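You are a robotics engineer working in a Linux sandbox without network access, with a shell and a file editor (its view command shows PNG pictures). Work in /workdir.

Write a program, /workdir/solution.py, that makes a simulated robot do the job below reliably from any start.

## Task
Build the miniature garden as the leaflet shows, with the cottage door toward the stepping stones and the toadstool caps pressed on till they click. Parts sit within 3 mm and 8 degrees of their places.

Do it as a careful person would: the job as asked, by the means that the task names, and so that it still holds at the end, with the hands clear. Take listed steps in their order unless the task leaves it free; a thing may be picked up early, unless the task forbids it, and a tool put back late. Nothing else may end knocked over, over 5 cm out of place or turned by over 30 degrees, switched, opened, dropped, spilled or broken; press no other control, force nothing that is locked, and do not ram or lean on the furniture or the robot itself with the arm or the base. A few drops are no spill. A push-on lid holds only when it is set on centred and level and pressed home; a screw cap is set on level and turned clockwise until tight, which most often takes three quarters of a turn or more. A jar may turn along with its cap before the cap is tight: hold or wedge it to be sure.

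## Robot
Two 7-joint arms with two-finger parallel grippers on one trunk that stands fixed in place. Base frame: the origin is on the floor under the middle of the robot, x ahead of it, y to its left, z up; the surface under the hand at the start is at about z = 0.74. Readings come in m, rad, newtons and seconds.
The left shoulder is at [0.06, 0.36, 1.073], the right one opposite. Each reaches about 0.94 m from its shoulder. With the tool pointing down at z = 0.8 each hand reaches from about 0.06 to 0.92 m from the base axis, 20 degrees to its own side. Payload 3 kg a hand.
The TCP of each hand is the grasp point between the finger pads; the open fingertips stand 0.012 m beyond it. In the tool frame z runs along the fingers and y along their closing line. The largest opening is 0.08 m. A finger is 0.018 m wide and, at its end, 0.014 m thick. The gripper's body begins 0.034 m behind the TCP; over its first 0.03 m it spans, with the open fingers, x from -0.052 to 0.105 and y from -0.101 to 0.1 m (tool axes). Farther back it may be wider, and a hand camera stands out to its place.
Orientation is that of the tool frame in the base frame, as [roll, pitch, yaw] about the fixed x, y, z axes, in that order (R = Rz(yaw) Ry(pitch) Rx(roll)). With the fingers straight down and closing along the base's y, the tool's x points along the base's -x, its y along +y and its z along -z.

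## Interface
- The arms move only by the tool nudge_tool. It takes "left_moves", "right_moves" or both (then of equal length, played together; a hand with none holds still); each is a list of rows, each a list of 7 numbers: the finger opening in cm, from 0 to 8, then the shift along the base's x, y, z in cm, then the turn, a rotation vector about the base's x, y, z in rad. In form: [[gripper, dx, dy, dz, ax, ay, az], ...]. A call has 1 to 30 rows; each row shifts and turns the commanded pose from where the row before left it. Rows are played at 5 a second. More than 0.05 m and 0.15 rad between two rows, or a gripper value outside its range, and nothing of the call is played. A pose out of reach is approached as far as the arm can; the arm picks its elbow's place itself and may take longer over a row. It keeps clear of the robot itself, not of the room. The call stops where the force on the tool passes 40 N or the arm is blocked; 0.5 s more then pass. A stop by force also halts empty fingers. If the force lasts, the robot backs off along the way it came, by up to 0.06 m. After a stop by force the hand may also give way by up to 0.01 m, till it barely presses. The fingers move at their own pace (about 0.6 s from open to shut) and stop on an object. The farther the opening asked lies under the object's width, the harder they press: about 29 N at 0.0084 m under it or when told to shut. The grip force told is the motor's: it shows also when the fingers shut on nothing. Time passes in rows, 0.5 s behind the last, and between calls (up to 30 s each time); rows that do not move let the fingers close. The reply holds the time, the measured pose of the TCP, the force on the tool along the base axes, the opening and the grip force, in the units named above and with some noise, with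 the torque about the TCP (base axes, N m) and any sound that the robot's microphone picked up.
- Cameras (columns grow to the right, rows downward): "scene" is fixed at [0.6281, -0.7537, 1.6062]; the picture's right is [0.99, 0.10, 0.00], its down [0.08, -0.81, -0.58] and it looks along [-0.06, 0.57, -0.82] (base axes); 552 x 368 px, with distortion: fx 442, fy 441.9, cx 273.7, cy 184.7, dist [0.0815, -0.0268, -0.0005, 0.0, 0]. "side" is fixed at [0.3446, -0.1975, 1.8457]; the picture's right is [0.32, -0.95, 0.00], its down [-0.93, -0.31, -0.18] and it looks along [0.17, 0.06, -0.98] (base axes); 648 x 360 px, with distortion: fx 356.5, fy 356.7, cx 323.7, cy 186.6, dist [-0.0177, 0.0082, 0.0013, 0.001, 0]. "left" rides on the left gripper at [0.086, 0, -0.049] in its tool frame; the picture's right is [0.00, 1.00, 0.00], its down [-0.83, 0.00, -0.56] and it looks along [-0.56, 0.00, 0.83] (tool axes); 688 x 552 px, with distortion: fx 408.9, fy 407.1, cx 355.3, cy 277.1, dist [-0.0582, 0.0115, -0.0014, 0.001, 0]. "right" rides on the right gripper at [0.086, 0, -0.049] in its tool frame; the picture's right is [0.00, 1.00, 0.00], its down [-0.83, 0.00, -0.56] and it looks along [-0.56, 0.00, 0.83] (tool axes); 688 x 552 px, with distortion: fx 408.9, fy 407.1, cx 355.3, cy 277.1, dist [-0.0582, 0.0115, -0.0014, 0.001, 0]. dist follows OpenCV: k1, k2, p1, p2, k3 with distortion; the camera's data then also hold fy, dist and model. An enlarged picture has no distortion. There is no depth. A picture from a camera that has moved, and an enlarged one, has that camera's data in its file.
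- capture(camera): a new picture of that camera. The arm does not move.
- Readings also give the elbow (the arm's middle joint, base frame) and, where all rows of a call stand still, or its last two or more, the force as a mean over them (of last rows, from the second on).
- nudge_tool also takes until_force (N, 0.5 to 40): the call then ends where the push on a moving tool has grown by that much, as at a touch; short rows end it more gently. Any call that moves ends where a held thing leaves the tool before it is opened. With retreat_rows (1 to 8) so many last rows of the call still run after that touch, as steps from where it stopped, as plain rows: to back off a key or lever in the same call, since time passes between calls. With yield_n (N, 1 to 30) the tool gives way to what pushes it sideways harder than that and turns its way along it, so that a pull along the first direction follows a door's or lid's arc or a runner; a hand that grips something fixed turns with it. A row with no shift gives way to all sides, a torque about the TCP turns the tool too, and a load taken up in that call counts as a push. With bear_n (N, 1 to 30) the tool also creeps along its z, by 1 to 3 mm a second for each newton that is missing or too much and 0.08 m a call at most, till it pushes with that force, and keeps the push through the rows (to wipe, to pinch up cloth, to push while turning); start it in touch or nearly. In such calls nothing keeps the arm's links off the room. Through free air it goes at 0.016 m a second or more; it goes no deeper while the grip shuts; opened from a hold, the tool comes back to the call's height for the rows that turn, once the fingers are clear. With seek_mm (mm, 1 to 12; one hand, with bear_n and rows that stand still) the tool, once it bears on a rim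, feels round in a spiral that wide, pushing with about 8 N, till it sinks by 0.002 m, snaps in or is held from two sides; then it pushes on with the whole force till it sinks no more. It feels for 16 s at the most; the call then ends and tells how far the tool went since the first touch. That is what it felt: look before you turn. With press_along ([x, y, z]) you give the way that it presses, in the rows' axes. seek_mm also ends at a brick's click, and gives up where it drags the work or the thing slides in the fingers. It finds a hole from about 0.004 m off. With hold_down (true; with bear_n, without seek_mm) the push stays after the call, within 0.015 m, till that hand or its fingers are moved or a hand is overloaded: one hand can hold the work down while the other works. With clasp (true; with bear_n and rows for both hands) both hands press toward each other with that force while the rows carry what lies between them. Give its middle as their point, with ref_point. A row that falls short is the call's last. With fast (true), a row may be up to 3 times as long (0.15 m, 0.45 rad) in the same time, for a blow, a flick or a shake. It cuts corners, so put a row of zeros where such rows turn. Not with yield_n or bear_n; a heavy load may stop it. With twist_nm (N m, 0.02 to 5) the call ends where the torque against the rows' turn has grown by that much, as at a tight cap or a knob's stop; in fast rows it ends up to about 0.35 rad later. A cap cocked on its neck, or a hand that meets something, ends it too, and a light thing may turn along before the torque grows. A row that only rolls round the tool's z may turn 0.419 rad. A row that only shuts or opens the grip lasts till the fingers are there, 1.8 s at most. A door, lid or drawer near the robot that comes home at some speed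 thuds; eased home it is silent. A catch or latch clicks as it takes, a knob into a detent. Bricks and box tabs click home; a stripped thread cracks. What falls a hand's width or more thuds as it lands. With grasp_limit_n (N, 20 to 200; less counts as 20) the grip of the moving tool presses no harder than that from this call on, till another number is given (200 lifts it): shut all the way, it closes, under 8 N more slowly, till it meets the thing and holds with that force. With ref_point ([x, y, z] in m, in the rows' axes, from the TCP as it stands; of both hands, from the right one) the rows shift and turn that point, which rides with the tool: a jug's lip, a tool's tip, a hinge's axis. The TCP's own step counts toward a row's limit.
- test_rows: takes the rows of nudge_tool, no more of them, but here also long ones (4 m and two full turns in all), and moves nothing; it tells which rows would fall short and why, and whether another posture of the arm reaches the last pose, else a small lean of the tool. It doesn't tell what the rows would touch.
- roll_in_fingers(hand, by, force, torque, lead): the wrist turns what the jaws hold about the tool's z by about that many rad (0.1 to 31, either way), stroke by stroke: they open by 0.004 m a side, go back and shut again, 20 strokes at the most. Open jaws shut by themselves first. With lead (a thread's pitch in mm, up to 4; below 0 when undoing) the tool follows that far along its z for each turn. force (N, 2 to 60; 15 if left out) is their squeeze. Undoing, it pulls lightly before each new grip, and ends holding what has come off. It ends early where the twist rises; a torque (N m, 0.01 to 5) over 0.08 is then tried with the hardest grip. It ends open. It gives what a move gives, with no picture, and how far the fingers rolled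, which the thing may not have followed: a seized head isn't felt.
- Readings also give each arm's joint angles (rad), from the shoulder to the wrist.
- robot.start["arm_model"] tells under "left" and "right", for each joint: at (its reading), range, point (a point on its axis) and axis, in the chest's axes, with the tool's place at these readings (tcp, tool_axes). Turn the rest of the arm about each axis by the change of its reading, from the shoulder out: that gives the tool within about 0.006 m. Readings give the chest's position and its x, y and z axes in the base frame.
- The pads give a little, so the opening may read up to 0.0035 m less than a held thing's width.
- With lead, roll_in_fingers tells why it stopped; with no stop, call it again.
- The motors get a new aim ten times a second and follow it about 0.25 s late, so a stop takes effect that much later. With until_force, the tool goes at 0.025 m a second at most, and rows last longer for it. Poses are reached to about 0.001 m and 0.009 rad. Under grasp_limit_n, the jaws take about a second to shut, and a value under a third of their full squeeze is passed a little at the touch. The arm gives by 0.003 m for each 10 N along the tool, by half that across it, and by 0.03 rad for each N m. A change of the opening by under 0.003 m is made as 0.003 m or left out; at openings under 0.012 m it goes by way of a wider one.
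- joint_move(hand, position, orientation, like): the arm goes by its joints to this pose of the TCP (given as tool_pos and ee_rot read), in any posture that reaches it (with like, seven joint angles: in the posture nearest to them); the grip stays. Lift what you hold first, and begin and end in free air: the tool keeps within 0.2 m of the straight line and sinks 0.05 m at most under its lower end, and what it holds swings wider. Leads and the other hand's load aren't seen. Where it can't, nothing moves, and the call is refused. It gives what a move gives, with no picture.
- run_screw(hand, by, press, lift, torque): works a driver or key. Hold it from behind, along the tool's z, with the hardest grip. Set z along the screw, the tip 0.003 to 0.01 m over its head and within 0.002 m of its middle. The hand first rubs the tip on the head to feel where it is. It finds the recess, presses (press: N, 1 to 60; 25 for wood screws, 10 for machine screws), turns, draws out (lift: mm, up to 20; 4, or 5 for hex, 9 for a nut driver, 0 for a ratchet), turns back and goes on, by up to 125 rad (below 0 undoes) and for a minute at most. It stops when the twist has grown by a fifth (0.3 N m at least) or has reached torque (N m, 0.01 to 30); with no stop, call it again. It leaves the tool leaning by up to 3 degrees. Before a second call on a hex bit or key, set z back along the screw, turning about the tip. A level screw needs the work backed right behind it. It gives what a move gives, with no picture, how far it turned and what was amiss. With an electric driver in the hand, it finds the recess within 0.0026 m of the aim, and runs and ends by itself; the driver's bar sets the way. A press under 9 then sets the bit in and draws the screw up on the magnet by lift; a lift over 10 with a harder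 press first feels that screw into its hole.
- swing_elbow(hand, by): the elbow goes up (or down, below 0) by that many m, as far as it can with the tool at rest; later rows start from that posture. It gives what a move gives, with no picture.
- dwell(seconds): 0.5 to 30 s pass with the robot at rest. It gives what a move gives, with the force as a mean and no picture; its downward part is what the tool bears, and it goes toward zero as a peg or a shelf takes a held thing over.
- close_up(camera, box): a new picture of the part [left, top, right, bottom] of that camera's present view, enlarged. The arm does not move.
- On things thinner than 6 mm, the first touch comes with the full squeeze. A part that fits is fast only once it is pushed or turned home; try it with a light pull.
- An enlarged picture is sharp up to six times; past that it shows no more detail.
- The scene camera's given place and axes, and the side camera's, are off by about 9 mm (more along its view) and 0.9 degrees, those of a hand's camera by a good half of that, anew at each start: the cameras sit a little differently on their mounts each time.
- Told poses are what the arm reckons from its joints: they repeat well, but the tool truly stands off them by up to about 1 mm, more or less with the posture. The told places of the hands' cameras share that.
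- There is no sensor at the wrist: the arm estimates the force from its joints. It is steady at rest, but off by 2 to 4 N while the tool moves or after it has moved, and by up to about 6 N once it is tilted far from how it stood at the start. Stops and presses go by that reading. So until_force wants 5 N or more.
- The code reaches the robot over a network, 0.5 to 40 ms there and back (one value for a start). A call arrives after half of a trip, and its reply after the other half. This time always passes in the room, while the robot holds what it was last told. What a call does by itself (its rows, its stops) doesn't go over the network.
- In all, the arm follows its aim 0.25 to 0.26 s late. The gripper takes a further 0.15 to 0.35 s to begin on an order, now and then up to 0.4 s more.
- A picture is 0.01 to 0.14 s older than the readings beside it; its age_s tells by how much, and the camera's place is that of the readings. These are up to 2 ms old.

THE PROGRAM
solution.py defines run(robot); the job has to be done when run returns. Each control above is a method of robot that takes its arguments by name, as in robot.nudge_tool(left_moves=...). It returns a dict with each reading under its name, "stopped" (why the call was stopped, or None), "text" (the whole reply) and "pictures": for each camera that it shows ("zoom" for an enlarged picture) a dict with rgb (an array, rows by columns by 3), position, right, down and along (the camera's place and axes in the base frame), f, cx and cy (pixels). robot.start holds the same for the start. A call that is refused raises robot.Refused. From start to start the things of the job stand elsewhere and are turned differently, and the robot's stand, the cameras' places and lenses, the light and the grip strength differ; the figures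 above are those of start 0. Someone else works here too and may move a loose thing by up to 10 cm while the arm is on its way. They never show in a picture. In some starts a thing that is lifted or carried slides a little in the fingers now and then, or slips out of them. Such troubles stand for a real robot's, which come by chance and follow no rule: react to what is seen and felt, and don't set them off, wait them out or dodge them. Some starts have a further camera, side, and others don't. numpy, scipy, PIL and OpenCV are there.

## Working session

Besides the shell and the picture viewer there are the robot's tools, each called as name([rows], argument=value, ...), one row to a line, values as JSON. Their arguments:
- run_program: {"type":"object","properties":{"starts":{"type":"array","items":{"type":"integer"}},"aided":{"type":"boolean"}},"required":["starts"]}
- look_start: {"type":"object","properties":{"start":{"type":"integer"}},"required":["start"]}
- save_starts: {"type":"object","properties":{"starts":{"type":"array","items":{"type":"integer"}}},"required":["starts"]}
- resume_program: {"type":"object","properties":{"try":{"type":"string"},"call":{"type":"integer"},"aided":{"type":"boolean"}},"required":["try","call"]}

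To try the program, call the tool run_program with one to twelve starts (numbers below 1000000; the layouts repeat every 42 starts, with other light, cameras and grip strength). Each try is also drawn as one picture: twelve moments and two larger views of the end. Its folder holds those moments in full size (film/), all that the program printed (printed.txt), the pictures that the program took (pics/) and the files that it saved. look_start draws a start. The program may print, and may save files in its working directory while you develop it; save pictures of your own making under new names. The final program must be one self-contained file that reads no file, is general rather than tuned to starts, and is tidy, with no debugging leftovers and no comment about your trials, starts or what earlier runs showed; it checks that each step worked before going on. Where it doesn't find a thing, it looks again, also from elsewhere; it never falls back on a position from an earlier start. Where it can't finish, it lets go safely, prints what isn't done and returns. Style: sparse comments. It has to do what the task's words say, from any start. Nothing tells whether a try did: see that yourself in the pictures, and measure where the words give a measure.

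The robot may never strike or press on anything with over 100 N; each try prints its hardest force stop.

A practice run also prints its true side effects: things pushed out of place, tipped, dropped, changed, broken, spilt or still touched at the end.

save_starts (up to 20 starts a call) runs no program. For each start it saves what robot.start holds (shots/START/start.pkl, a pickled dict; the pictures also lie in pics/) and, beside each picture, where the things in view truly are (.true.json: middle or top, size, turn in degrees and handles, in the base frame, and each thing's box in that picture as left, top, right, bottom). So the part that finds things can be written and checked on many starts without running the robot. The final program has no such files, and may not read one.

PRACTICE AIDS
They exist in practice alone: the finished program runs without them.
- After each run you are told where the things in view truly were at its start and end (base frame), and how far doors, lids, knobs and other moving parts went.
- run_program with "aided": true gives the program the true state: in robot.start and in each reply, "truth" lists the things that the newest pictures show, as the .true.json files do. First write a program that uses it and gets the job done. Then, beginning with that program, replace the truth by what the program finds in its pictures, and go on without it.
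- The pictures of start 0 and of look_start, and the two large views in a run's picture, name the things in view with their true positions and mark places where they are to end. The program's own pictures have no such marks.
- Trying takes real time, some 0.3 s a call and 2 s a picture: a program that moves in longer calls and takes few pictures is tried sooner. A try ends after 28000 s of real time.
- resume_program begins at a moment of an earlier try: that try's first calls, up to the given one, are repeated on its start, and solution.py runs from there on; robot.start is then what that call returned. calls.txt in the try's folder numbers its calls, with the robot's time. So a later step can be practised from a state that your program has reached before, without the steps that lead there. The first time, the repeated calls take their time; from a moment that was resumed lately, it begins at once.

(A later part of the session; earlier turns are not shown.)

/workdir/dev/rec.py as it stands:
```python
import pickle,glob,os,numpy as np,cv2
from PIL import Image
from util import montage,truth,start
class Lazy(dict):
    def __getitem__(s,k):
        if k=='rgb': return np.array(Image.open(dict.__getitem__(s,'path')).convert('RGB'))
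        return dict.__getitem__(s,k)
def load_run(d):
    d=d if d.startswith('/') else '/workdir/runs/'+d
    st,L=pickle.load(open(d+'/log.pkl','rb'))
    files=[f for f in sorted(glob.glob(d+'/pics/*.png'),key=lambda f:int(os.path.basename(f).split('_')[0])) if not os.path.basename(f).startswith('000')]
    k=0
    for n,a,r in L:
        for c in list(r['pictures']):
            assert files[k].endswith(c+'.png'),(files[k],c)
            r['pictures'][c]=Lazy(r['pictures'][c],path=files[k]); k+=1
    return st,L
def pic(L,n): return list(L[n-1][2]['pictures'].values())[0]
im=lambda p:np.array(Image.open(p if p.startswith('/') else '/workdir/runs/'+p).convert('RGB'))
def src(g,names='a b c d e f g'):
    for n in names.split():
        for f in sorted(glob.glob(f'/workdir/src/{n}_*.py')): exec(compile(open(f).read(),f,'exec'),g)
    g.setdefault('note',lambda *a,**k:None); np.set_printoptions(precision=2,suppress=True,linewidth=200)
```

```bash
cd /workdir; cat src/b_kit.py; cat src/g_world.py
```

```text
# ---------------------------------------------------------------- the kit

LAWN, FLOOR = 17.0, 10.0
HOLES = [(-94, 45), (-92, -15), (58, 22), (104, -20)]
SLOTS = [(-20, 40, 49, 41), (35, -40, 67, 27), (-88, -66, 57, 13), (92, 66, 57, 13)]
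STONES = [(-20, 8), (-26, -8), (-22, -24), (-12, -39)]
BUSHES = [(22, 68, 12), (-41, -69, 12), (108, -64, 15)]


def scalloped(profile, material):
    rings = [(ring(out, z, 12), ring(dent, z, 12, np.pi / 12), z) for out, dent, z in profile]
    return [Solid([p for out, dent, z in rings for p in (out[k], dent[k], dent[k - 1], (0, 0, z))], material)
            for k in range(12)]


def cottage_solids():
    arch = [(-10 + 7 * np.cos(a), 31.3 + 4.5 * np.sin(a)) for a in np.linspace(0, np.pi, 7)]
    solids = [box(pm(24), pm(20), (1, 12), "grey"), box(pm(23), pm(19), (0, 1), "grey"),
              prism([(-17, 12), (-3, 12)] + arch, (-20.6, -20), 1, "door"),
              box(pm(6, 11), (-20.5, -20), (26, 38.5), "yellow")]
    for s in (-1, 1):
        solids += [box(pm(23.95), (s * 19.95, s * 16.4), (12, 51.7), "cream"),
                   box((s * 23.95, s * 20.4), pm(19.95), (12, 51.7), "cream"),
                   box((s * 24, s * 24.5), pm(6), (26, 38.5), "yellow")]
    return solids


def roof_solids():
    gable = [(-25, 7.1), (25, 7.1), (-25, 11), (25, 11), (0, 30.9)]
    solids = [box(pm(20), pm(16), (0, 7.1), "tile")]
    for s in (-1, 1):
        solids += [prism(gable, (s * 5.75, s * 26.95), 0, "tile"),
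                   prism([(s * 25, 7.1), (s * 25, 11), (s * 5.75, 7.1), (s * 5.75, 26.3)], pm(5.75), 0, "tile")]
    return solids


def bridge_solids():
    def rail(x):
        return 33.5 - 6.5 * (x / 27) ** 2

    def deck(x):
        return 20.4 - 9.4 * (x / 33) ** 2

    planks, rails = np.linspace(-33, 33, 10), np.linspace(-28.3, 28.3, 7)
    solids = [box(pm(33), pm(13), (1, 7.5), "blue"), box(pm(32), pm(12), (0, 1), "blue")]
    solids += [prism([(x, deck(x) - d) for x in ends for d in (0, 2.6)], pm(13), 1, "plank")
               for ends in zip(planks, planks[1:])]
    for y in pm(11.5):
        solids += [box(pm(1.45, x), pm(1.45, y), (deck(x) - 1, rail(x)), "rail") for x in (-26, -9, 9, 26)]
        solids += [Solid([(x, y + u, rail(x) + v) for x in ends for u, v, _ in ring(1.55, 0, 10)], "rail")
                   for ends in zip(rails, rails[1:])]
    return solids


def fence_solids():
    solids = [box(pm(28), pm(6), (1, 7.5), "grass"), box(pm(27), pm(5), (0, 1), "grass")]
    solids += [prism([(x - 3, 7.5), (x + 3, 7.5), (x - 3, 33.5), (x + 3, 33.5), (x, 37.4)], pm(1.9), 1, "white")
               for x in (np.arange(6) - 2.5) * 9.6]
    return solids + [box(pm(24), pm(0.9), pm(1.5, z), "white") for z in (15, 28)]


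class Kind:
    """A kind of part.

    period: the turn after which it looks the same (0: round); keyed: whether its turn matters in the garden.
    entry: how far it sinks from first touch to its seat.
    grips: (directions of the closing line in degrees, width, height of the pads, least height of the fingertips,
    shifts across, penalty).
    """

    def __init__(self, name, solids, period, keyed, entry, grips):
        self.name, self.shape, self.keyed, self.entry, self.grips = name, Shape(solids), keyed, entry, grips
        self.period = rad(period)
        self.cloud = skin(self.shape, 4.0)
        self.span = norm(self.shape.points[:, :2], axis=1).max()
        cells = np.mgrid[tuple(slice(a + 0.7, b, 1.5) for a, b in zip(self.shape.low, self.shape.high))].reshape(3, -1).T
        self.weight = cells[self.shape.distance(cells) < 0].mean(0)
        self.tipping = np.arctan2(self.shape.points[self.shape.points[:, 2] < 0.1, 1].max(), self.weight[2])

    def edges(self, eye):
        return outline(self.shape, eye, 0.8)

    def bounds(self, margin):
        return np.c_[self.shape.low - margin, self.shape.high + margin]

    def play(self, T, slack):
        """How far a loose part at T may be off in each of its six freedoms, if it is slack mm off along the table."""
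        swing = min(slack / self.span, 0.15)
        if tilt_of(T) < 0.01:
            return slack, slack, 0.3, 1e-4, 1e-4, swing if self.period else 1e-4
        return slack, slack, 0.7, 0.03, 0.03, swing

    def turns(self):
        """The turns about its axis with which it may be set in."""
        return np.arange(0, 6.28, self.period if self.keyed else rad(10))

    def rests(self):
        """The poses other than upright in which it can lie on a level floor, its middle over the origin."""
        planes, found = Solid(self.shape.points, "").planes, {}
        for plane in sorted(planes, key=lambda p: -p[:3] @ self.weight - p[3]):
            foot = self.weight - plane[:3] * (plane[:3] @ self.weight + plane[3])
            side = np.arctan2(plane[1], plane[0]) % self.period if self.keyed and abs(plane[2]) < 0.95 else 0
            key = round(np.arccos(-plane[2]) / 0.5), round(side / 0.8) % max(round(self.period / 0.8), 1)
            if key[0] and key not in found and (planes[:, :3] @ foot + planes[:, 3]).max() < 0.05:
                R = Rotation.align_vectors([-UP], [plane[:3]])[0].as_matrix()
                found[key] = pose((*(-R @ self.shape.middle)[:2], -plane[3]), R)
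        return list(found.values())


def skin(shape, spacing):
    """Points spread over the convex hull of a shape."""
    points = [shape.points[ConvexHull(shape.points).vertices]]
    for a, b, c in shape.points[ConvexHull(shape.points).simplices]:
        n = int(max(norm(b - a), norm(c - a), norm(c - b)) / spacing * 2) + 1
        u, v = np.nonzero(np.add.outer(np.arange(n + 1), np.arange(n + 1)) <= n)
        points.append(a + np.outer(u, b - a) / n + np.outer(v, c - a) / n)
    points = np.vstack(points)
    return points[np.unique((points / spacing).round(), axis=0, return_index=True)[1]]


ANY, SQUARE, ACROSS, ALONG = range(0, 360, 10), range(0, 360, 90), (90, 270), (0, 180)
TRUNK = Kind("fir trunk", [lathe([(7, 0), (8, 1), (8, 8), (7.5, 30)], "bark"),
                           lathe([(4, 30), (4, 66), (2.5, 68)], "bark")],
             0, False, 7.5, [(ANY, 8, 41, 32, (0,), 0)])
COTTAGE = Kind("cottage", cottage_solids(), 360, True, 7.5,
               [(ACROSS, 40, 30, 9, (0,), 0), (ALONG, 48, 30, 9, (0,), 0.3),
                (ACROSS, 40, 41, 9, (0,), 1.5), (ALONG, 48, 43, 9, (0,), 1.5)])
TIER = Kind("lower fir tier", scalloped([(26.9, 25.1, 0), (26.9, 25.1, 8.8), (12, 12, 23.8)], "darkfir")
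            + [lathe([(4.5, 23), (4.5, 23.82)], "black")],
            30, False, 38, [(range(15, 360, 30), 52, 10.5, 2, (0,), 0)])
ROOF = Kind("cottage roof", roof_solids(), 180, True, 7,
            [(ALONG, 54, 13, 3, (0,), 0), (ALONG, 54, 19, 3, (0,), 1.5), (ACROSS, 50, 11.5, 3, (0,), 3)])
TOP = Kind("fir top", scalloped([(19.65, 18.5, 0), (19.65, 18.6, 8.3), (10.4, 10.2, 20)], "fir")
           + [lathe([(10.4, 20), (0.1, 41.8)], "fir", 24)],
           30, False, 14, [(range(15, 360, 30), 38, 10.5, 2, (0,), 0)])
CHIMNEY = Kind("chimney", [square([(8.6, 0), (10.6, 1), (10.6, 29.1)], "grey"),
                           square([(14, 29.1), (14, 37.7)], "stone"), lathe([(3.8, 37), (3.8, 37.8)], "black")],
               90, True, 16, [(SQUARE, 14, 28, 19, (0,), 0)])
LAMP = Kind("lamp post", [lathe([(7, 0), (8, 1), (8, 9), (3, 14)], "black"), lathe([(3, 14), (3, 44.5)], "black"),
                          square([(12.6, 44.5), (12.6, 58)], "yellow"), square([(14.9, 58), (2.8, 66)], "black")],
            90, True, 7.5, [(SQUARE, 13, 46, 30, (0,), 0)])
BRIDGE = Kind("footbridge", bridge_solids(), 180, True, 7.5,
              [(ACROSS, 26, 21, 10, (0,), 0), (ACROSS, 26, 26.5, 10, (0,), 1), (ALONG, 66, 9, 0, (0,), 10)])
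FENCE = Kind("picket fence", fence_solids(), 180, True, 7.5,
             [(ACROSS, 4, 19, 10, (0, -19, 19), 0), (ACROSS, 4, 26, 10, (0, -19, 19), 1.5),
              (ALONG, 54, 20, 10, (0,), 3), (ALONG, 54, 25, 10, (0,), 5), (ALONG, 56, 8, -0.5, (0,), 10)])
STEM = Kind("toadstool stem", [lathe([(7, 0), (8, 1), (8, 9)], "cream"), lathe([(8, 9), (8.5, 14.3), (6, 28)], "cream"),
                               lathe([(3, 28), (3, 33), (1.8, 34.8)], "cream")],
            0, False, 7.5, [(ANY, 17, 18.5, 9.5, (0,), 0), (ANY, 16, 2, -12, (0,), 5)])
CAP = Kind("toadstool cap", [lathe([(16, 0), (16, 8.8), (14.2, 12), (11.1, 15.3), (6, 17.6), (0.5, 18.5)], "red")],
           0, False, 7, [(ANY, 32, 10.5, 2, (0,), 0)])

TOADSTOOL = Kind("toadstool", STEM.shape.solids[:2] + [Solid(CAP.shape.points + UP * 28, "red")],
                 0, False, 7.5, [(ANY, 32, 38.5, 30, (0,), 0)])

# The leaflet's order: kind, seat in the base's frame, and the earlier step that it rests on.
# The last two steps take the place of a stem's and a cap's once these have clicked together.
STEPS = [(TRUNK, (-94, 45, FLOOR), None), (COTTAGE, (-20, 40, FLOOR), None),
         (TIER, (-94, 45, 40), 0), (ROOF, (-20, 40, 55), 1),
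         (TOP, (-94, 45, 64), 0), (CHIMNEY, (-20, 40, 70), 3),
         (LAMP, (104, -20, FLOOR), None), (BRIDGE, (35, -40, FLOOR), None),
         (FENCE, (-88, -66, FLOOR), None), (FENCE, (92, 66, FLOOR), None),
         (STEM, (-92, -15, FLOOR), None), (STEM, (58, 22, FLOOR), None),
         (CAP, (-92, -15, 38), 10), (CAP, (58, 22, 38), 11),
         (TOADSTOOL, (-92, -15, FLOOR), None), (TOADSTOOL, (58, 22, FLOOR), None)]

SLAB = Shape([box(pm(130), pm(85), (0, LAWN), "grass")])
SHRUBS = Shape([Solid(np.vstack([ring(r + 1, LAWN, 10), ring(r, LAWN + 7, 10), ring(r / 2, LAWN + 11, 10)]) + (x, y, 0),
                      "grass") for x, y, r in BUSHES])
BASE_CLOUD = np.vstack([ring(r * k, LAWN + h, 10) + (x, y, 0) for x, y, r in BUSHES for k, h in ((1, 1), (0.5, 6))])

# The leaflet's frame: on the table under the middle of its front edge, x pointing behind it.
BOARD = Shape([prism([(0, 5), (4, 2.5), (148.5, 262.2), (152.5, 259.7)], pm(210), 1, "white")])
STAND = Shape([box((2, 200), pm(210), (0, 4), "white"), prism([(4, 4), (200, 4), (120, 205)], pm(8), 1, "white")])
LEAFLET_CLOUD = np.vstack([skin(Shape([s]), 8.0) for s in BOARD.solids + STAND.solids])


# ---------------------------------------------------------------- what is known of the table

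class Part:
    """A part and its pose; step: its place in the leaflet once it sits in the garden; sure: its front is known."""

    def __init__(self, kind, T):
        self.kind, self.T, self.step, self.sure = kind, T, None, kind is not COTTAGE

    def middle(self):
        return carry(self.T, self.kind.shape.middle)

    def around(self, margin):
        return carry(self.T, corners([self.kind.bounds(margin)]))


class World:
    """The table and what stands on it; a part in a hand is not among the parts.

    due: the steps that make up the garden; refuted: parts that were believed to be there, but did not show from close by.
    """

    def __init__(self):
        self.table, self.wall, self.base, self.leaflets = 740.0, np.inf, None, []
        self.mat, self.clutter, self.parts, self.refuted = None, [], [], []
        self.due = [step for step, (kind, _, _) in enumerate(STEPS) if kind is not TOADSTOOL]
        self.surveyed, self.rng = False, np.random.default_rng(0)

    def built(self, step):
        return next((p for p in self.parts if p.step == step), None)

    def undone(self):
        """The open steps; that of a cap stays open till the cap has clicked."""
        return [step for step in self.due if not self.built(step) or STEPS[step][0] is CAP]

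    def join(self, step):
        """Makes one part of the cap of this step and its stem, and returns it."""
        stem = self.built(STEPS[step][2])
        self.parts.remove(self.built(step))
        self.due = [s for s in self.due if s not in (step, stem.step)] + [step + 2]
        stem.kind, stem.step = TOADSTOOL, step + 2
        return stem

    def topmost(self):
        """The built parts that carry no other."""
        built = sorted((p for p in self.parts if p.step is not None), key=lambda p: p.step)
        return list({STEPS[p.step][1][:2]: p for p in built}.values())

    def loose(self, kind=None):
        return [p for p in self.parts if p.step is None and kind in (None, p.kind)]

    def room(self, without=None, blind=0, leeway=0, extra=()):
        """The room for a hand; blind: the height over the table up to which unknown things may reach."""
        clouds = [carry(p.T, p.kind.cloud) for p in self.parts if p is not without]
        clouds += [*self.clutter, *extra, *(carry(T, LEAFLET_CLOUD) for T in self.leaflets)]
        return Room(self.table + blind, self.wall, np.eye(4) if self.base is None else self.base, clouds, leeway)

    def scenery(self):
        return [(shape, T) for T in self.leaflets for shape in (BOARD, STAND)]

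    def hiding(self, without=None):
        shapes = [(p.kind.shape, p.T) for p in self.parts if p is not without]
        return shapes + self.scenery() + [(SLAB, self.base), (SHRUBS, self.base)]

    def over_base(self, points, margin):
        return (abs(carry(inv(self.base), points)[..., :2]) < SLAB.high[:2] + margin).all(-1)

    def hue_share(self, part, views, T):
        return hue_share(views, part.kind, T, self.hiding(part))

    def refit(self, part, views, spread):
        """Corrects a part's pose if enough of its edges show; returns their share, lessened where its colour is wrong."""
        about = part.middle() if part.step is None else part.T[:3, 3]
        T, share = fit(views, part.kind.edges, part.T, about, part.kind.shape.radius, spread, others=self.hiding(part))
        share *= min(0.5 + 1.25 * self.hue_share(part, views, T), 1)
        note("refit", part.kind.name, T[:3, 3], T[:3, 3] - part.T[:3, 3], deg(turn_of(T @ inv(part.T))), share, views=views, part=(part.kind, T))
        if share > 0.45:
            part.T = T
        return share

    def fit_base(self, views, spread, about, guess):
        built = [p for p in self.parts if p.step is not None]
        edges = lawn_edges([STEPS[p.step][1][:2] for p in built])
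        riders = [(p.kind.shape, guess @ inv(self.base) @ p.T) for p in built]
        T, share = fit(views, edges, guess, about, 130, spread, others=[*riders, (SHRUBS, guess)])
        note("base", carry(T @ inv(self.base), about) - about, deg(wrap(yaw_of(T) - yaw_of(self.base))), share, views=views, edges=(edges, T))
        return T if share > 0.33 else None

    def refit_base(self, views, spread, about, guess=None):
        """Corrects the base's pose, with all that sits on it; returns whether it was found."""
        T = self.fit_base(views, spread, about, self.base if guess is None else guess)
        if T is not None:
            for part in self.parts:
                if part.step is not None:
                    part.T = T @ inv(self.base) @ part.T
            self.base = T
        return T is not None

    def align(self, views, about):
        """Corrects the pose of views taken from one place, so that the base in the first lies just where it is known to be."""
        T = self.fit_base(views[:1], (0.7, 0.7, 0.7, 1e-4, 1e-4, 0.003), about, self.base)
        for view in views if T is not None else ():
            view.T = self.base @ inv(T) @ view.T

    def seat(self, step):
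        """Where the part of a step belongs: on the base, or on the part that carries it."""
        _, seat, on = STEPS[step]
        if on is None:
            return self.base @ pose(seat)
        support = self.built(on)
        yaw = yaw_of(support.T if support.kind.keyed else self.base)
        return pose(carry(support.T, np.subtract(seat, STEPS[on][1])), yaw=yaw)

    def in_place(self, part):
        kind, seat, _ = STEPS[part.step]
        off = inv(self.base @ pose(seat)) @ part.T
        askew = abs(wrap(yaw_of(off), kind.period)) if kind.keyed else 0
        return norm(off[:2, 3]) < 2.8 and abs(off[2, 3]) < 2.8 and max(tilt_of(off), askew) < rad(7)

    def study(self, views):
        """Surveys of the views in which the leaflets and the garden count as background."""
        behind = self.scenery() + [(p.kind.shape, p.T) for p in self.parts if p.step is not None]
        surveys = [Survey(v, self.table, Ground.holds(self.mat, v.on_level(v.pixels(), self.table)) & ~v.covered(behind, 2))
                   for v in views]
        for s in surveys:
            lawn = s.view.covered([(SLAB, self.base), (SHRUBS, self.base)], 3)
            s.odd[lawn] *= np.clip(1 - 3 * match(s.colour[lawn], *COLOURS["lawn"]), 0, 1)
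        return surveys

    def take_stock(self, surveys, wanted, fallen, least=1.0):
        """Forgets loose parts that have gone from where they were, and looks for those that are wanted."""
        for part in self.loose():
            near = best_views(surveys, part.middle(), 3)
            if len(near) > 1 and likeness(near, part.kind, part.T, Ground.shifts(4, 2)).max() < 0.42:
                note("gone", part.kind.name, part.T[:3, 3])
                self.parts.remove(part)
        for s in surveys:
            s.odd[s.view.covered([(p.kind.shape, p.T) for p in self.loose()], 1)] = 0
        for kind in (TOADSTOOL, CAP, ROOF, TIER, TOP, BRIDGE, TRUNK, FENCE, COTTAGE, LAMP, STEM, CHIMNEY):
            missing, doubtful = wanted.count(kind) - sum(p.kind is kind for p in self.parts), []
            for score, T in self.sightings(surveys, kind, fallen) if missing > 0 else ():
                note("sighting", kind.name, T[:3, 3], deg(yaw_of(T)), deg(tilt_of(T)), score)
                doubtful.append((score, T))
                if score > (1.4 if fallen else 1.25):
                    missing -= self.admit(kind, T)
                if not missing:
                    break
            if fallen and missing > 0:
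                leaning = [loosen(surveys, kind, T, self.rng) for _, T in sorted(doubtful, key=lambda found: -found[0])[:4]]
                doubtful += [(score - 0.15, T) for score, T in leaning]
            for score, T in sorted(doubtful, key=lambda found: -found[0]):
                if missing > 0 and score > (least if len(surveys) > 4 or not self.was_refuted(Part(kind, T)) else 1.25):
                    note("doubtful", kind.name, T[:3, 3], deg(tilt_of(T)), score)
                    missing -= self.admit(kind, T)

    def was_refuted(self, part):
        return sum(p.kind is part.kind and norm(p.middle() - part.middle()) < 20 for p in self.refuted)

    def sightings(self, surveys, kind, fallen):
        upright, on_base = [np.eye(4)], self.over_base(Ground.level(0), 0)
        ways = [(upright + kind.rests(), 0, self.mat & ~on_base), (upright + kind.rests(), LAWN, on_base)]
        for rests, height, allowed in ways if fallen else [(upright, 0, self.mat & ~on_base)]:
            for part in self.parts:
                allowed = allowed & (norm(Ground.XY - part.middle()[:2], axis=2) > 0.8 * part.kind.span)
            floor = self.table + height
            for xy in spots(surveys, kind, floor + np.mean([carry(T, kind.shape.middle)[2] for T in rests]), allowed):
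                score, T = examine(surveys, kind, rests, np.r_[xy, floor])
                if score > 0.7 and self.vacant(Part(kind, T)):
                    yield score, T

    def vacant(self, part):
        return all(norm(p.middle() - part.middle()) > 0.5 * (p.kind.span + part.kind.span) for p in self.parts)

    def admit(self, kind, T):
        """Adds a part unless another one fills its place."""
        part = Part(kind, T)
        free = self.vacant(part)
        if free:
            self.parts.append(part)
            self.clutter = [c for c in self.clutter if norm(c[:, :2] - part.middle()[:2], axis=1).mean() > kind.span + 15]
        return free

    def map_clutter(self, surveys):
        for s in surveys:
            s.known &= ~s.view.covered(self.hiding(), 4)
        inner = binary_erosion(self.mat, iterations=5)
        self.clutter = find_clutter(surveys, self.table, inner & ~self.over_base(Ground.level(0), 5))

    def clearings(self, kind, room):
        """Free places on the table where a part may be set down, those in easy reach of both arms first."""
        places = Ground.level(self.table)[::10, ::10][binary_erosion(self.mat, iterations=20)[::10, ::10]]
        free = np.minimum(cKDTree(room.cloud[:, :2]).query(places[:, :2])[0] - kind.span, 70)
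        cost = norm(places[:, :2] - (520, 0), axis=1) - 5 * free
        usable = (free > 20) & ~self.over_base(places, kind.span + 20)
        return places[usable][np.argsort(cost[usable])]
```

```bash
cd /workdir; ls; ls dev; cat dev/t_far.py; cat dev/x_pinch.py; cat dev/replay.py; cat dev/pinches.py; ls -d */021* */*/021* 2>/dev/null
```

```text
dev
pics
runs
shots
solution.py
src
start0
ba0.py
build.py
cal0.pkl
calls.py
ed.py
errs.py
feas.py
lib0.py
meas.py
mk_sv.py
mounts.pkl
old_job.py
parts0.py
pinches.py
rec.py
replay.py
shim.py
stat.py
stat2.py
stat3.py
sv.py
t1.py
t_body.py
t_c15.py
t_c18.py
t_cal.py
t_col.py
t_det.py
t_det2.py
t_det3.py
t_f8.py
t_false.py
t_far.py
t_far2.py
t_far3.py
t_far4.py
t_hard.py
t_hard2.py
t_hard3.py
t_hard4.py
t_hue.py
t_lens.py
t_lie.py
t_load.py
t_m15.py
t_new.py
t_out.py
t_pass.py
t_pass2.py
t_plan.py
t_r14.py
t_stem.py
t_tilt.py
t_ver.py
t_weak.py
util.py
x_drop.py
x_pinch.py
x_survey.py
from replay import *
LAST={}
def note(*w,**k):
    if w[0] in('pinch','chosen'): LAST[w[0]]=w[1]
import replay; replay.note=note
KS=[k for k,_,_ in STEPS[:14]]
def case(n):
    if n<0:
        j=job_of('020_start43'); j.world.rng=np.random.default_rng(-n); return j,[p for p in j.world.loose(STEM) if p.T[0,3]>900][0],'real43'
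    rng=np.random.default_rng(n); j=job_of('020_start43'); w=j.world; kind=KS[n%14]
    while True:
        lx=rng.choice([rng.uniform(775,825),rng.uniform(850,870)]); ly=rng.uniform(-130,30)
        L=pose((lx,ly,740),yaw=rad(rng.uniform(-3,3))); wall=1010 if lx<830 else 1061
        side=rng.choice([-1,-1,1]); p=carry(L,(rng.uniform(0,200),side*(210+kind.span+rng.uniform(19,100)),0))
        reach=min(norm(p[:2]-(60,y)) for y in (360,-360))
        if 815<reach<892 and p[0]+kind.span<wall-30: break
    w.leaflets=[L,pose((816,ly+880,740))]; w.wall=wall; w.clutter=[]; w.base=pose((519,ly-15,740))
    part=Part(kind,pose(p,yaw=rng.uniform(0,7))); part.sure=True; w.parts=[part]
    for a in j.arms: a.aim=a.tool=a.rest
    return j,part,f'{n} {kind.name:16s} side {side:2d} reach {reach:.0f} lx {carry(inv(L),p)[0]:.0f} gap {abs(carry(inv(L),p)[1])-210-kind.span:.0f} wall {wall-p[0]:.0f} yaw {deg(yaw_of(part.T)):.0f}'
if __name__=='__main__':
  for n in eval(sys.argv[1]):
    j,part,desc=case(n); t=time.time(); kind=part.kind; how='G'
    plan=j.choose([part],lambda arm,room,g,b:0)
    if plan is None: how='P'; plan=j.choose_pinch(part)
    print(desc,how if plan else 'NONE',round(LAST['pinch' if how=='P' else 'chosen'],1),plan and how=='P' and (round(plan[2].width),round(plan[2].cost,1)),plan and how=='P' and (part.T@plan[2].tool)[:3,2],round(time.time()-t),flush=True)

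# forced pinches, to exercise them
_fetch, _pinch_at, _forced, _prng, _mode = Job.fetch, pinch_at, set(), [None], [None]


def pinch_at(chain, part, tool, aside):
    if _mode[0] is not None:
        yaw, pitch, side = _mode[0]
        bearing = np.arctan2(*(tool[:3, 3] - chain.shoulder)[1::-1])
        if np.arccos(-tool[2, 2]) < pitch or abs(wrap(np.arctan2(tool[1, 2], tool[0, 2]) - bearing - yaw)) > 0.3:
            return None
        aside = side if side else aside
    return _pinch_at(chain, part, tool, aside)


def _pinching(self, step):
    if _prng[0] is None:
        _prng[0] = np.random.default_rng(int(abs(self.arms[0].robot.start["pictures"]["scene"]["position"][0]) * 1e4))
    rng, parts = _prng[0], self.world.loose(STEPS[step][0])
    if step not in _forced and parts:
        _forced.add(step)
        part = max(parts, key=lambda p: p.T[0, 3])
        if rng.random() < 0.7 and part.T[0, 3] > 560:
            self.look_closely(part)
            _mode[0] = rng.uniform(-0.7, 0.7), rng.uniform(0.55, 0.8), rng.choice([0, 0, 0.8, -0.8])
            plan = self.choose_pinch(part)
            note("FORCED", part.kind.name, np.array(_mode[0]), plan is not None)
            _mode[0] = None
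            if plan:
                self.pick(*plan)
                return plan[0]
    return _fetch(self, step)


Job.fetch = _pinching
# offline replay of a recorded survey
from rec import *
src(globals(),'a b c d e f g h'); KINDS=list(dict.fromkeys(k for k,_,_ in STEPS))
import sys,time
def load_world(run):
    d=pickle.load(open(f'/workdir/runs/{run}/world.pkl','rb')); w=World(); K={k.name:k for k in KINDS}
    w.__dict__.update(d); w.parts=[Part(K[n],T) for n,T,s in d['parts']]
    if not isinstance(w.clutter,list): w.clutter=[]
    if w.mat.shape!=Ground.XY.shape[:2]: w.mat=np.pad(w.mat,((0,0),(0,Ground.XY.shape[1]-w.mat.shape[1])))
    return w
def job_of(run):
    st,L=load_run(run)
    class R: start=st
    j=Job(R); j.world=load_world(run)
    for a in j.arms: a.aim=a.tool=a.rest
    return j
def resurvey(run,verbose=False):
    st,L=load_run(run); V={'right':[],'left':[]}
    for n,a,r in L:
        if n=='capture' and len(V[a['camera']])<9: V[a['camera']].append(r['pictures'][a['camera']])
        if len(V['left'])==9: break
    class R: start=st
    j=Job(R)
    def mk(arm,p):
        v=View(p); v.tool=v.told@inv(LENS); v.blockers=[(fingers_shape(80,5),v.tool)]; return v
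    j.overlook=lambda arm,*a: [mk(arm,V[arm.side].pop(0)) for _ in range(4)]
    j.watch=lambda arm,*a: [mk(arm,V[arm.side].pop(0))] if V[arm.side] else []
    j.survey(); return j
if __name__=='__main__':
    for run in sys.argv[1:]:
        def note(*w,**k):
            if w[0] in('calibrated','leaflet'): print(*[round(float(x),2) if isinstance(x,(float,np.floating)) else x for x in w],end=' | ')
        t=time.time(); j=resurvey(run); w=j.world; s=int(run.split('start')[1])
        miss=[(t_['name'],t_['centre'][:2]) for t_ in truth(s) if any(t_['name']==k.name for k in KINDS) and not any(p.kind.name==t_['name'] and norm(p.T[:2,3]-np.array(t_['centre'][:2])*1000)<4 for p in w.parts)]
        print('\n  =>',run,len(w.parts),miss,[len(c) for c in w.clutter],round(time.time()-t))
        pickle.dump({**vars(w),"parts":[(p.kind.name,p.T,p.step) for p in w.parts]},open(f'/workdir/runs/{run}/world.pkl','wb'))
def cached(run):
    V,d=pickle.load(open(f'/workdir/runs/{run}/sv.pkl','rb')); w=World(); w.__dict__.update(d); views=[]
    for rgb,valid,f,c,told,T in V:
        v=View.__new__(View); v.rgb,v.valid,v.f,v.centre,v.told,v.T=rgb,valid,f,c,told,T; v.size=np.array(rgb.shape[1::-1]); v.blockers=[(fingers_shape(80,1.0),told@inv(LENS))]; views.append(v)
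    return w,views
def true_parts(s):
    K={k.name:k for k in KINDS}
    return [Part(K[t['name']],pose((*np.array(t['centre'][:2])*1000,740),yaw=rad(t['yaw']))) for t in truth(s) if t['name'] in K]
import re
def mounts(run):
    out={}; base0=None
    for l in open(f'/workdir/runs/{run}/notes.txt'):
        if ' calibrated ' in l:
            side=l.split()[2]; v=[np.array(x.split(),float) for x in re.findall(r'\[([^\]]*)\]',l)]
            off=np.r_[0,0,740-v[0][2]] if base0 is None else base0-v[0]
            if base0 is None: base0=v[0]+off
            out[side]=(pose(v[1],turn(v[2]/1000)),off)
    return out
def views_of(run,calls,L=None):
    L=L or load_run(run)[1]; M=mounts(run); V=[]
    for n in calls:
        name,k,r=L[n-1]
        if name in('capture','close_up') and k['camera'] in M:
            v=View(pic(L,n),*M[k['camera']]); v.tool=v.told@inv(LENS); v.blockers=[(fingers_shape(next(x[2][k['camera']+'_opening'] for x in L[:n][::-1] if k['camera']+'_opening' in x[2])*1000,1.0),v.tool)]; V.append(v)
    return V
def world_at(run,step):
    w=load_world(run)
    for s in range(step):
        p=w.loose(STEPS[s][0])[0]; p.T=w.seat(s); p.step=s
    w.parts.remove(w.loose(STEPS[step][0])[-1]); return w
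def draw(v,kind,T,pad=50,scale=3):
    c=v.project(carry(T,kind.shape.middle)); r=kind.shape.radius*v.f/norm(T[:3,3]-v.eye)*1.6
    k=150/r; M=np.array([[k,0,150-k*c[0]],[0,k,150-k*c[1]]]); i=cv2.warpAffine(v.rgb,M,(300,300),flags=cv2.INTER_CUBIC)
    for q in v.project(carry(T,kind.edges(carry(inv(T),v.eye))[0]))[::2]: cv2.circle(i,tuple((q*k+M[:,2]).round().astype(int).tolist()),1,(255,0,255),-1)
    return i[::-1,::-1]
from replay import *
K={k.name:k for k in KINDS}
for pre in sys.argv[1:]:
  for f in sorted(glob.glob(f'/workdir/runs/{pre}*/notes.txt')):
    run=f.split('/')[-2]; L=None; pin=None; lines=open(f).read().split('\n')
    for i,l in enumerate(lines):
        w=l.split()
        if len(w)<3: continue
        if w[1]=='pinch' and w[2]!='inf': pin=[float(x) for x in re.findall(r'float64\(([-\d\.]*)\)',l)]; side='left' if 'left' in l else 'right'
        if w[1]=='chosen' and w[2]!='inf': pin=None
        if w[1]=='refit': kind=K[l[l.index('refit')+6:l.index(' [')]]; p=np.array(re.findall(r'\[([^\]]*)\]',l)[0].split(),float)
        if w[1] in('grip','MISHAP') and pin:
            L=L or pickle.load(open(f.replace('notes.txt','log.pkl'),'rb'))[1]; r=[x for x in L[:int(w[0])] if side+'_ee_rot' in x[2]][-1][2]
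            T=pose(np.array(r[side+'_tool_pos'])*1000,Rotation.from_euler('xyz',r[side+'_ee_rot']).as_matrix()); pads=carry(T,(0,0,PAD_AHEAD))
            fw=unit(T[:3,2]*(1,1,0))
            print(run[4:],w[0],kind.name[:14].ljust(14),'h',round(pads[2]-p[2]),'short',round((p-pads)@fw),'pitch',round(deg(np.arccos(-T[2,2]))),'cam',int(np.sign(T[2,0])),'push',round((pin[1]-pin[0]-10)/2),'cost',round(pin[2],1),'|',' '.join(w[1:])[:70], '<<' if 'MISHAP' in lines[i+1] else '',lines[i+1].split()[-1] if 'MISHAP' in lines[i+1] else '')
            pin=None
runs/021_start103
runs/021_start43
runs/021_start84
runs/021_start85
runs/021_start87
runs/021_start89
runs/021_start90
runs/021_start91
runs/021_start94
runs/021_start96
```

```bash
cd /workdir/dev; python3 pinches.py 021 020 019 018 017 016 015 014 013 2>&1 | cut -c1-170; grep -n -B8 -A3 'MISHAP' ../runs/021_start84/notes.txt | cut -c1-200 | head -80
```

```text
start103 49 fir trunk      h 69 short 3 pitch 43 cam -1 push 25 cost 9.8 | grip 6.9 7.96 [-2.4 -0.6 4.5] [ 1.68 -0.35 3.08]  
start103 195 lamp post      h 38 short -2 pitch 33 cam 1 push 23 cost 4.6 | grip 12.6 12.63 [1.3 2.5 4.8] [-0.16 0.56 0.92]  
start103 279 picket fence   h 14 short 15 pitch 38 cam 1 push 6 cost 4.2 | grip 11.1 15.98 [-2.7 0.3 0.6] [-0.14 1.08 0.57]  
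start43 88 lower fir tier h 15 short 9 pitch 39 cam 1 push 7 cost 2.5 | grip 49.7 51.51 [-0.9 1.4 0.6] [-0.66 0.66 0.13]  
start43 156 fir top        h 15 short -5 pitch 43 cam 1 push 13 cost 4.5 | grip 37.0 37.77 [-2.5 1.7 0.2] [-0.61 0.11 0.65]  
start43 328 toadstool stem h 35 short 3 pitch 34 cam -1 push 23 cost 7.4 | grip 0.0 12.68 [-1.1 1.6 0.1] [ 0.16 -0.06 0.77] << well
start43 346 toadstool stem h 7 short 23 pitch 40 cam 1 push 9 cost 4.2 | grip 0.0 19.19 [-0.6 2.1 -1.1] [ 0.09 0.38 -0.23] << well
start84 240 picket fence   h 20 short 1 pitch 49 cam 1 push 0 cost 2.7 | grip 2.6 50.69 [-1.8 -1.7 -0.3] [ 0.63 -0.32 -0.41]  
start84 495 toadstool stem h 18 short 5 pitch 45 cam 1 push 0 cost 1.8 | grip 15.2 16.66 [0.3 0.6 0.6] [ 0.43 -1. 0.48]  
start85 96 lower fir tier h 15 short 12 pitch 38 cam 1 push 8 cost 2.9 | grip 0.0 50.21 [ 1.1 0.7 -0.5] [ 0.36 -0.89 0.42] << well
start85 154 fir top        h 15 short -6 pitch 32 cam 1 push 13 cost 3.5 | grip 36.5 37.82 [-1. -1.5 0.6] [-0.17 -0.19 0.7 ]  
start85 327 toadstool stem h 53 short 47 pitch 53 cam 1 push 0 cost 3.9 | MISHAP the toadstool stem needs another grasp  
start85 338 toadstool stem h 34 short 4 pitch 35 cam -1 push 29 cost 8.4 | grip 10.8 12.62 [ 2.3 0.6 -1.4] [ 0.06 -0.54 0.42]  
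start87 50 fir trunk      h 57 short 2 pitch 43 cam -1 push 0 cost 4.4 | grip 7.2 7.94 [-1.6 -0.7 0.7] [ 0.73 0.33 -0. ]  
start87 129 lower fir tier h 17 short -14 pitch 45 cam 1 push 9 cost 3.7 | grip 42.6 47.39 [ 0.3 -1.2 3.4] [0.64 0.27 2.93]  
start87 223 chimney        h 22 short 1 pitch 35 cam 1 push 0 cost 2.0 | grip 17.1 17.04 [-1.4 -2.1 1.7] [ 0.69 -0.52 0.35]  
start87 269 lamp post      h 57 short 4 pitch 46 cam -1 push 0 cost 3.9 | grip 14.1 14.63 [-0.4 1.4 0. ] [-0.02 -0.89 0.16]  
start89 139 fir top        h 19 short -9 pitch 35 cam 1 push 9 cost 3.3 | grip 0.0 35.36 [2.6 0.3 4.4] [ 0.53 -0.11 1.17] << well
start90 175 lamp post      h 44 short -3 pitch 35 cam -1 push 0 cost 2.7 | grip 12.5 14.55 [-0.6 1.2 0.1] [0.29 0.53 0.31]  
start91 78 cottage        h 30 short 17 pitch 49 cam 1 push 0 cost 4.2 | grip 41.0 49.07 [-2. -0.2 2.1] [-0.48 -0.49 -0.45]  
start94 51 fir trunk      h 56 short 1 pitch 41 cam 1 push 25 cost 7.2 | grip 7.2 7.98 [1.5 3.5 4.9] [ 1.48 -0.56 5.02]  
start94 118 lower fir tier h 16 short -6 pitch 41 cam 1 push 0 cost 1.5 | grip 50.4 51.47 [-0.4 3.5 -2.3] [ 0.15 -0.22 -0.19]  
start96 70 cottage        h 28 short 7 pitch 39 cam 1 push 0 cost 2.7 | grip 42.8 51.03 [ 0.1 -1.3 0.2] [-1.25 -0.35 -0.35]  
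start96 135 cottage roof   h 19 short -4 pitch 40 cam 1 push 0 cost 2.7 | grip 53.6 66.01 [0.5 0. 3.5] [-0.36 -0.88 0.67]  
start96 245 footbridge     h 15 short 2 pitch 43 cam 1 push 0 cost 2.5 | grip 26.0 69.93 [-1.2 -0.1 1.1] [-0.03 0.41 0.59]  
start96 297 picket fence   h 30 short 18 pitch 51 cam 1 push 3 cost 6.1 | grip 2.8 14.71 [-0.7 -1.3 2.5] [-0.19 -1.02 0.51]  
start96 361 toadstool stem h 24 short 7 pitch 40 cam 1 push 22 cost 6.0 | grip 13.6 15.16 [-1.2 -1.3 0.4] [-0.26 0.22 0.07]  
start96 423 toadstool cap  h 49 short 8 pitch 39 cam 1 push 15 cost 3.5 | MISHAP the toadstool cap is not where it was  
start16 189 chimney        h 6 short -2 pitch 1 cam -1 push 0 cost 1.6 | grip 37.4 38.06 [-0.6 -1. 1.5] [-0.35 -0.07 -0.77]  
start42 207 picket fence   h 33 short 1 pitch 43 cam 1 push 0 cost 4.2 | grip 49.8 50.53 [2.5 1.9 2.2] [ 0.13 0.72 -0.62]  
start49 73 cottage        h 35 short 20 pitch 45 cam 1 push 0 cost 4.7 | grip 40.3 48.34 [ 0. 0.4 -1. ] [-0.64 0.29 0.43]  
start54 67 cottage        h 23 short 15 pitch 35 cam 1 push 0 cost 3.5 | grip 41.0 48.65 [-0.6 -1.1 2.3] [ 0.32 0.5 -1.05]  
start14 267 picket fence   h 12 short -20 pitch 10 cam 1 push 1 cost 2.7 | grip 6.5 62.78 [4.2 2.2 9.7] [2.78 0.1 7.14]  
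start14 401 toadstool stem h 5 short 2 pitch 32 cam 1 push 6 cost 2.9 | grip 34.2 35.41 [ 0.4 -0.5 -0.4] [0.4 0.1 1.52]  
start2 233 picket fence   h -3 short 27 pitch 5 cam -1 push 6 cost 5.5 | grip 39.3 41.92 [-1.5 0.1 3.3] [ 0.31 -0.18 -0.33]  
start5 347 toadstool stem h 2 short 11 pitch 22 cam -1 push 9 cost 4.5 | grip 33.8 35.04 [-0.1 0.5 0.1] [ 0.04 -0.43 -0.14]  
start12 66 cottage        h 24 short 16 pitch 35 cam 1 push 0 cost 3.5 | grip 41.8 48.57 [-0.5 0.2 1. ] [-1.23 -0.83 -0.44]  
start12 355 chimney        h 10 short -1 pitch 7 cam -1 push 0 cost 1.8 | grip 37.5 38.17 [0.1 0.7 1.7] [-0.21 -1.03 1.19]  
start7 73 cottage        h 46 short 5 pitch 50 cam 1 push 0 cost 5.0 | grip 39.7 57.02 [-1.7 2.6 2.9] [ 0.44 -0.59 0.6 ]  
start1 260 toadstool stem h 33 short 6 pitch 61 cam 1 push 0 cost 4.7 | grip 11.8 12.82 [ 0. -2.2 2.2] [-0.24 -0.48 0.34]  
171-230 chosen inf None
172-234 refit picket fence [ 909.05 -339.3   740.  ] [-0.08 -0.24  0.48] [-0.   -0.    0.07] 0.87
173-234 chosen inf None
174-234 pinch 2.79 ('right', np.float64(50.6927389034372), np.float64(60.6927389034372), np.float64(2.7133356881420188), array([-21.14, -26.41,  29.68, -68.13, -85.08,  95.63]))
175-237 refit picket fence [ 909.54 -339.76  740.14] [ 0.49 -0.46  0.14] [-0.    0.    0.08] 0.88
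176-240 grip 2.6 50.69 [-1.8 -1.7 -0.3] [ 0.63 -0.32 -0.41]
177-241 stage 0.33 [510.  70. 740.] 0.0
178-242 stopped stopped in row 5 (right hand): the held thing left the tool; the commanded pose is now the measured one [-1.5 -0.7  0.2] 0.0
179:242 MISHAP the right arm was stopped: stopped in row 5 (right hand): the held thing left the tool; the commanded pose is now the measured one
180-249 lawn [1017. -278.  740.] 35.0 0.21
181-249 lawn [ 873. -134.  740.] -175.0 0.22
182-249 lawn [ 807. -686.  740.] -65.0 0.27
--
206-281 swing [-0.22  0.36  0.75  2.44 -0.22  0.6  -2.31] [ 0.59  0.26  0.    2.44  0.23  0.6  -2.63]
207-284 refit picket fence [444.74  98.98 746.43] [ 0.1  -0.46  0.21] [0.06 0.77 0.  ] 0.87
208-287 grip 52.6 54 [-0.4  0.7  0.7] [-0.62  0.27  0.15]
209-290 held [-0.18  0.05 -1.46] [ 0.01 12.67 -0.01] tilt 111.13 0.89
210-290 hand over [640.   0. 940.] (4, 19, 0, 0, 90) [-0.31 -0.88 -0.37] [-0.31  0.88 -0.37]
211-291 swing [-0.19  0.79  0.65  1.61  0.87  1.1  -1.36] [ 0.29  0.68  0.02  1.58  1.24  1.35 -1.48]
212-295 held [ 3.05 -1.13 -2.18] [-0.04  3.04 -0.03] tilt 70.58 0.86
213-297 stopped stopped in row 13 (right hand): the force on the tool changed by as much as was asked; the commanded pose now lies on the row's line, as far along as the tool got [-0.5  0.  -1.5] 16.3
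214:297 MISHAP the right arm was stopped: stopped in row 13 (right hand): the force on the tool changed by as much as was asked; the commanded pose now lies on the row's line, as far along as the tool
215-306 lawn [567. -77. 740.] -170.0 0.48
216-306 lawn [564. -77. 740.] -170.0 0.52
217-306 lawn [567. -77. 740.] -170.0 0.47
--
242-349 refit picket fence [448.52 100.39 745.75] [ 0.61  0.11 -1.37] [ 0.72 -0.66  0.06] 0.89
243-349 chosen 22.82 ('left', array([448.52, 100.39, 745.75]), (56, 8, -105, 0, 0))
244-352 refit picket fence [448.27  99.92 746.53] [-0.25 -0.47  0.77] [ 0.02  0.98 -0.04] 0.89
245-355 grip 55.0 56 [ 1.   0.7 -0.4] [ 0.14  0.2  -0.88]
246-358 held [-4.67  0.11  2.37] [-0.05 15.9  -0.06] tilt 114.5 0.96
247-358 hand over [640.   0. 940.] (4, 19, 0, 0, 90) [-0.32 -0.87 -0.38] [-0.32  0.87 -0.38]
248-362 held [ 2.13  0.16 -0.37] [ 0.02  1.07 -0.02] tilt 68.59 0.89
249-364 stopped stopped in row 15 (right hand): the force on the tool changed by as much as was asked; the commanded pose now lies on the row's line, as far along as the tool got [-0.4 -0.6 -0.3] 16.3
250:364 MISHAP the right arm was stopped: stopped in row 15 (right hand): the force on the tool changed by as much as was asked; the commanded pose now lies on the row's line, as far along as the tool
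251-373 lawn [567. -77. 740.] -170.0 0.45
252-373 lawn [564. -77. 740.] -170.0 0.5
253-373 lawn [567. -77. 740.] -170.0 0.46
--
261-394 refit chimney [ 590.36 -114.13  809.36] [-0.17  0.05  0.2 ] [-0.01  0.16  0.08] 0.78
262-394 refit lamp post [458.1  -71.59 749.6 ] [0.04 0.02 0.01] [ 0.06 -0.   -0.15] 0.85
263-394 refit footbridge [524.49 -42.57 750.19] [-0.02  0.    0.08] [-0.01  0.08 -0.02] 0.82
264-394 refit picket fence [642.66   1.03 750.12] [0.05 0.02 0.08] [ 0.02 -0.04 -0.03] 0.87
265-394 STEP 9 picket fence
266-395 held [ 1.45  0.03 -2.44] [ 0.11  1.68 -0.08] tilt 124.13 0.94
267-395 hand over [640.   0. 940.] (4, 19, 0, 0, 90) [-0.3  -0.88 -0.36] [-0.3   0.88 -0.36]
268-398 held [ 4.25 -1.6  -2.54] [ 0.01  1.86 -0.15] tilt 70.35 0.89
269:398 MISHAP the picket fence has shifted in the hand
270-399 STEP 9 picket fence
271-400 held [ 0.95 -0.33 -0.58] [0.   0.19 0.04] tilt 70.47 0.89
272-400 hand over [640.   0. 940.] (4, 19, 0, 0, 90) [-0.29 -0.89 -0.35] [-0.29  0.89 -0.35]
273-402 held [ 0.44 -0.9  -0.51] [0.08 0.38 0.09] tilt 69.65 0.86
274-404 stopped stopped in row 12 (right hand): the force on the tool changed by as much as was asked; the commanded pose now lies on the row's line, as far along as the tool got [ 0.9 -0.2 -0.6] 16.4
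275:404 MISHAP the right arm was stopped: stopped in row 12 (right hand): the force on the tool changed by as much as was asked; the commanded pose now lies on the row's line, as far along as the tool
276-408 swing [ 0.96  0.85 -0.75  1.22  0.5   1.53 -0.25] [ 0.49  0.71 -0.    1.24 -0.    1.45 -0.01]
277-414 swing [ 1.1   0.54 -0.64  1.77  0.38  0.96  0.87] [0.54 0.45 0.   1.78 0.   0.91 1.1 ]
278-417 lawn [567. -77. 740.] -170.0 0.47
```

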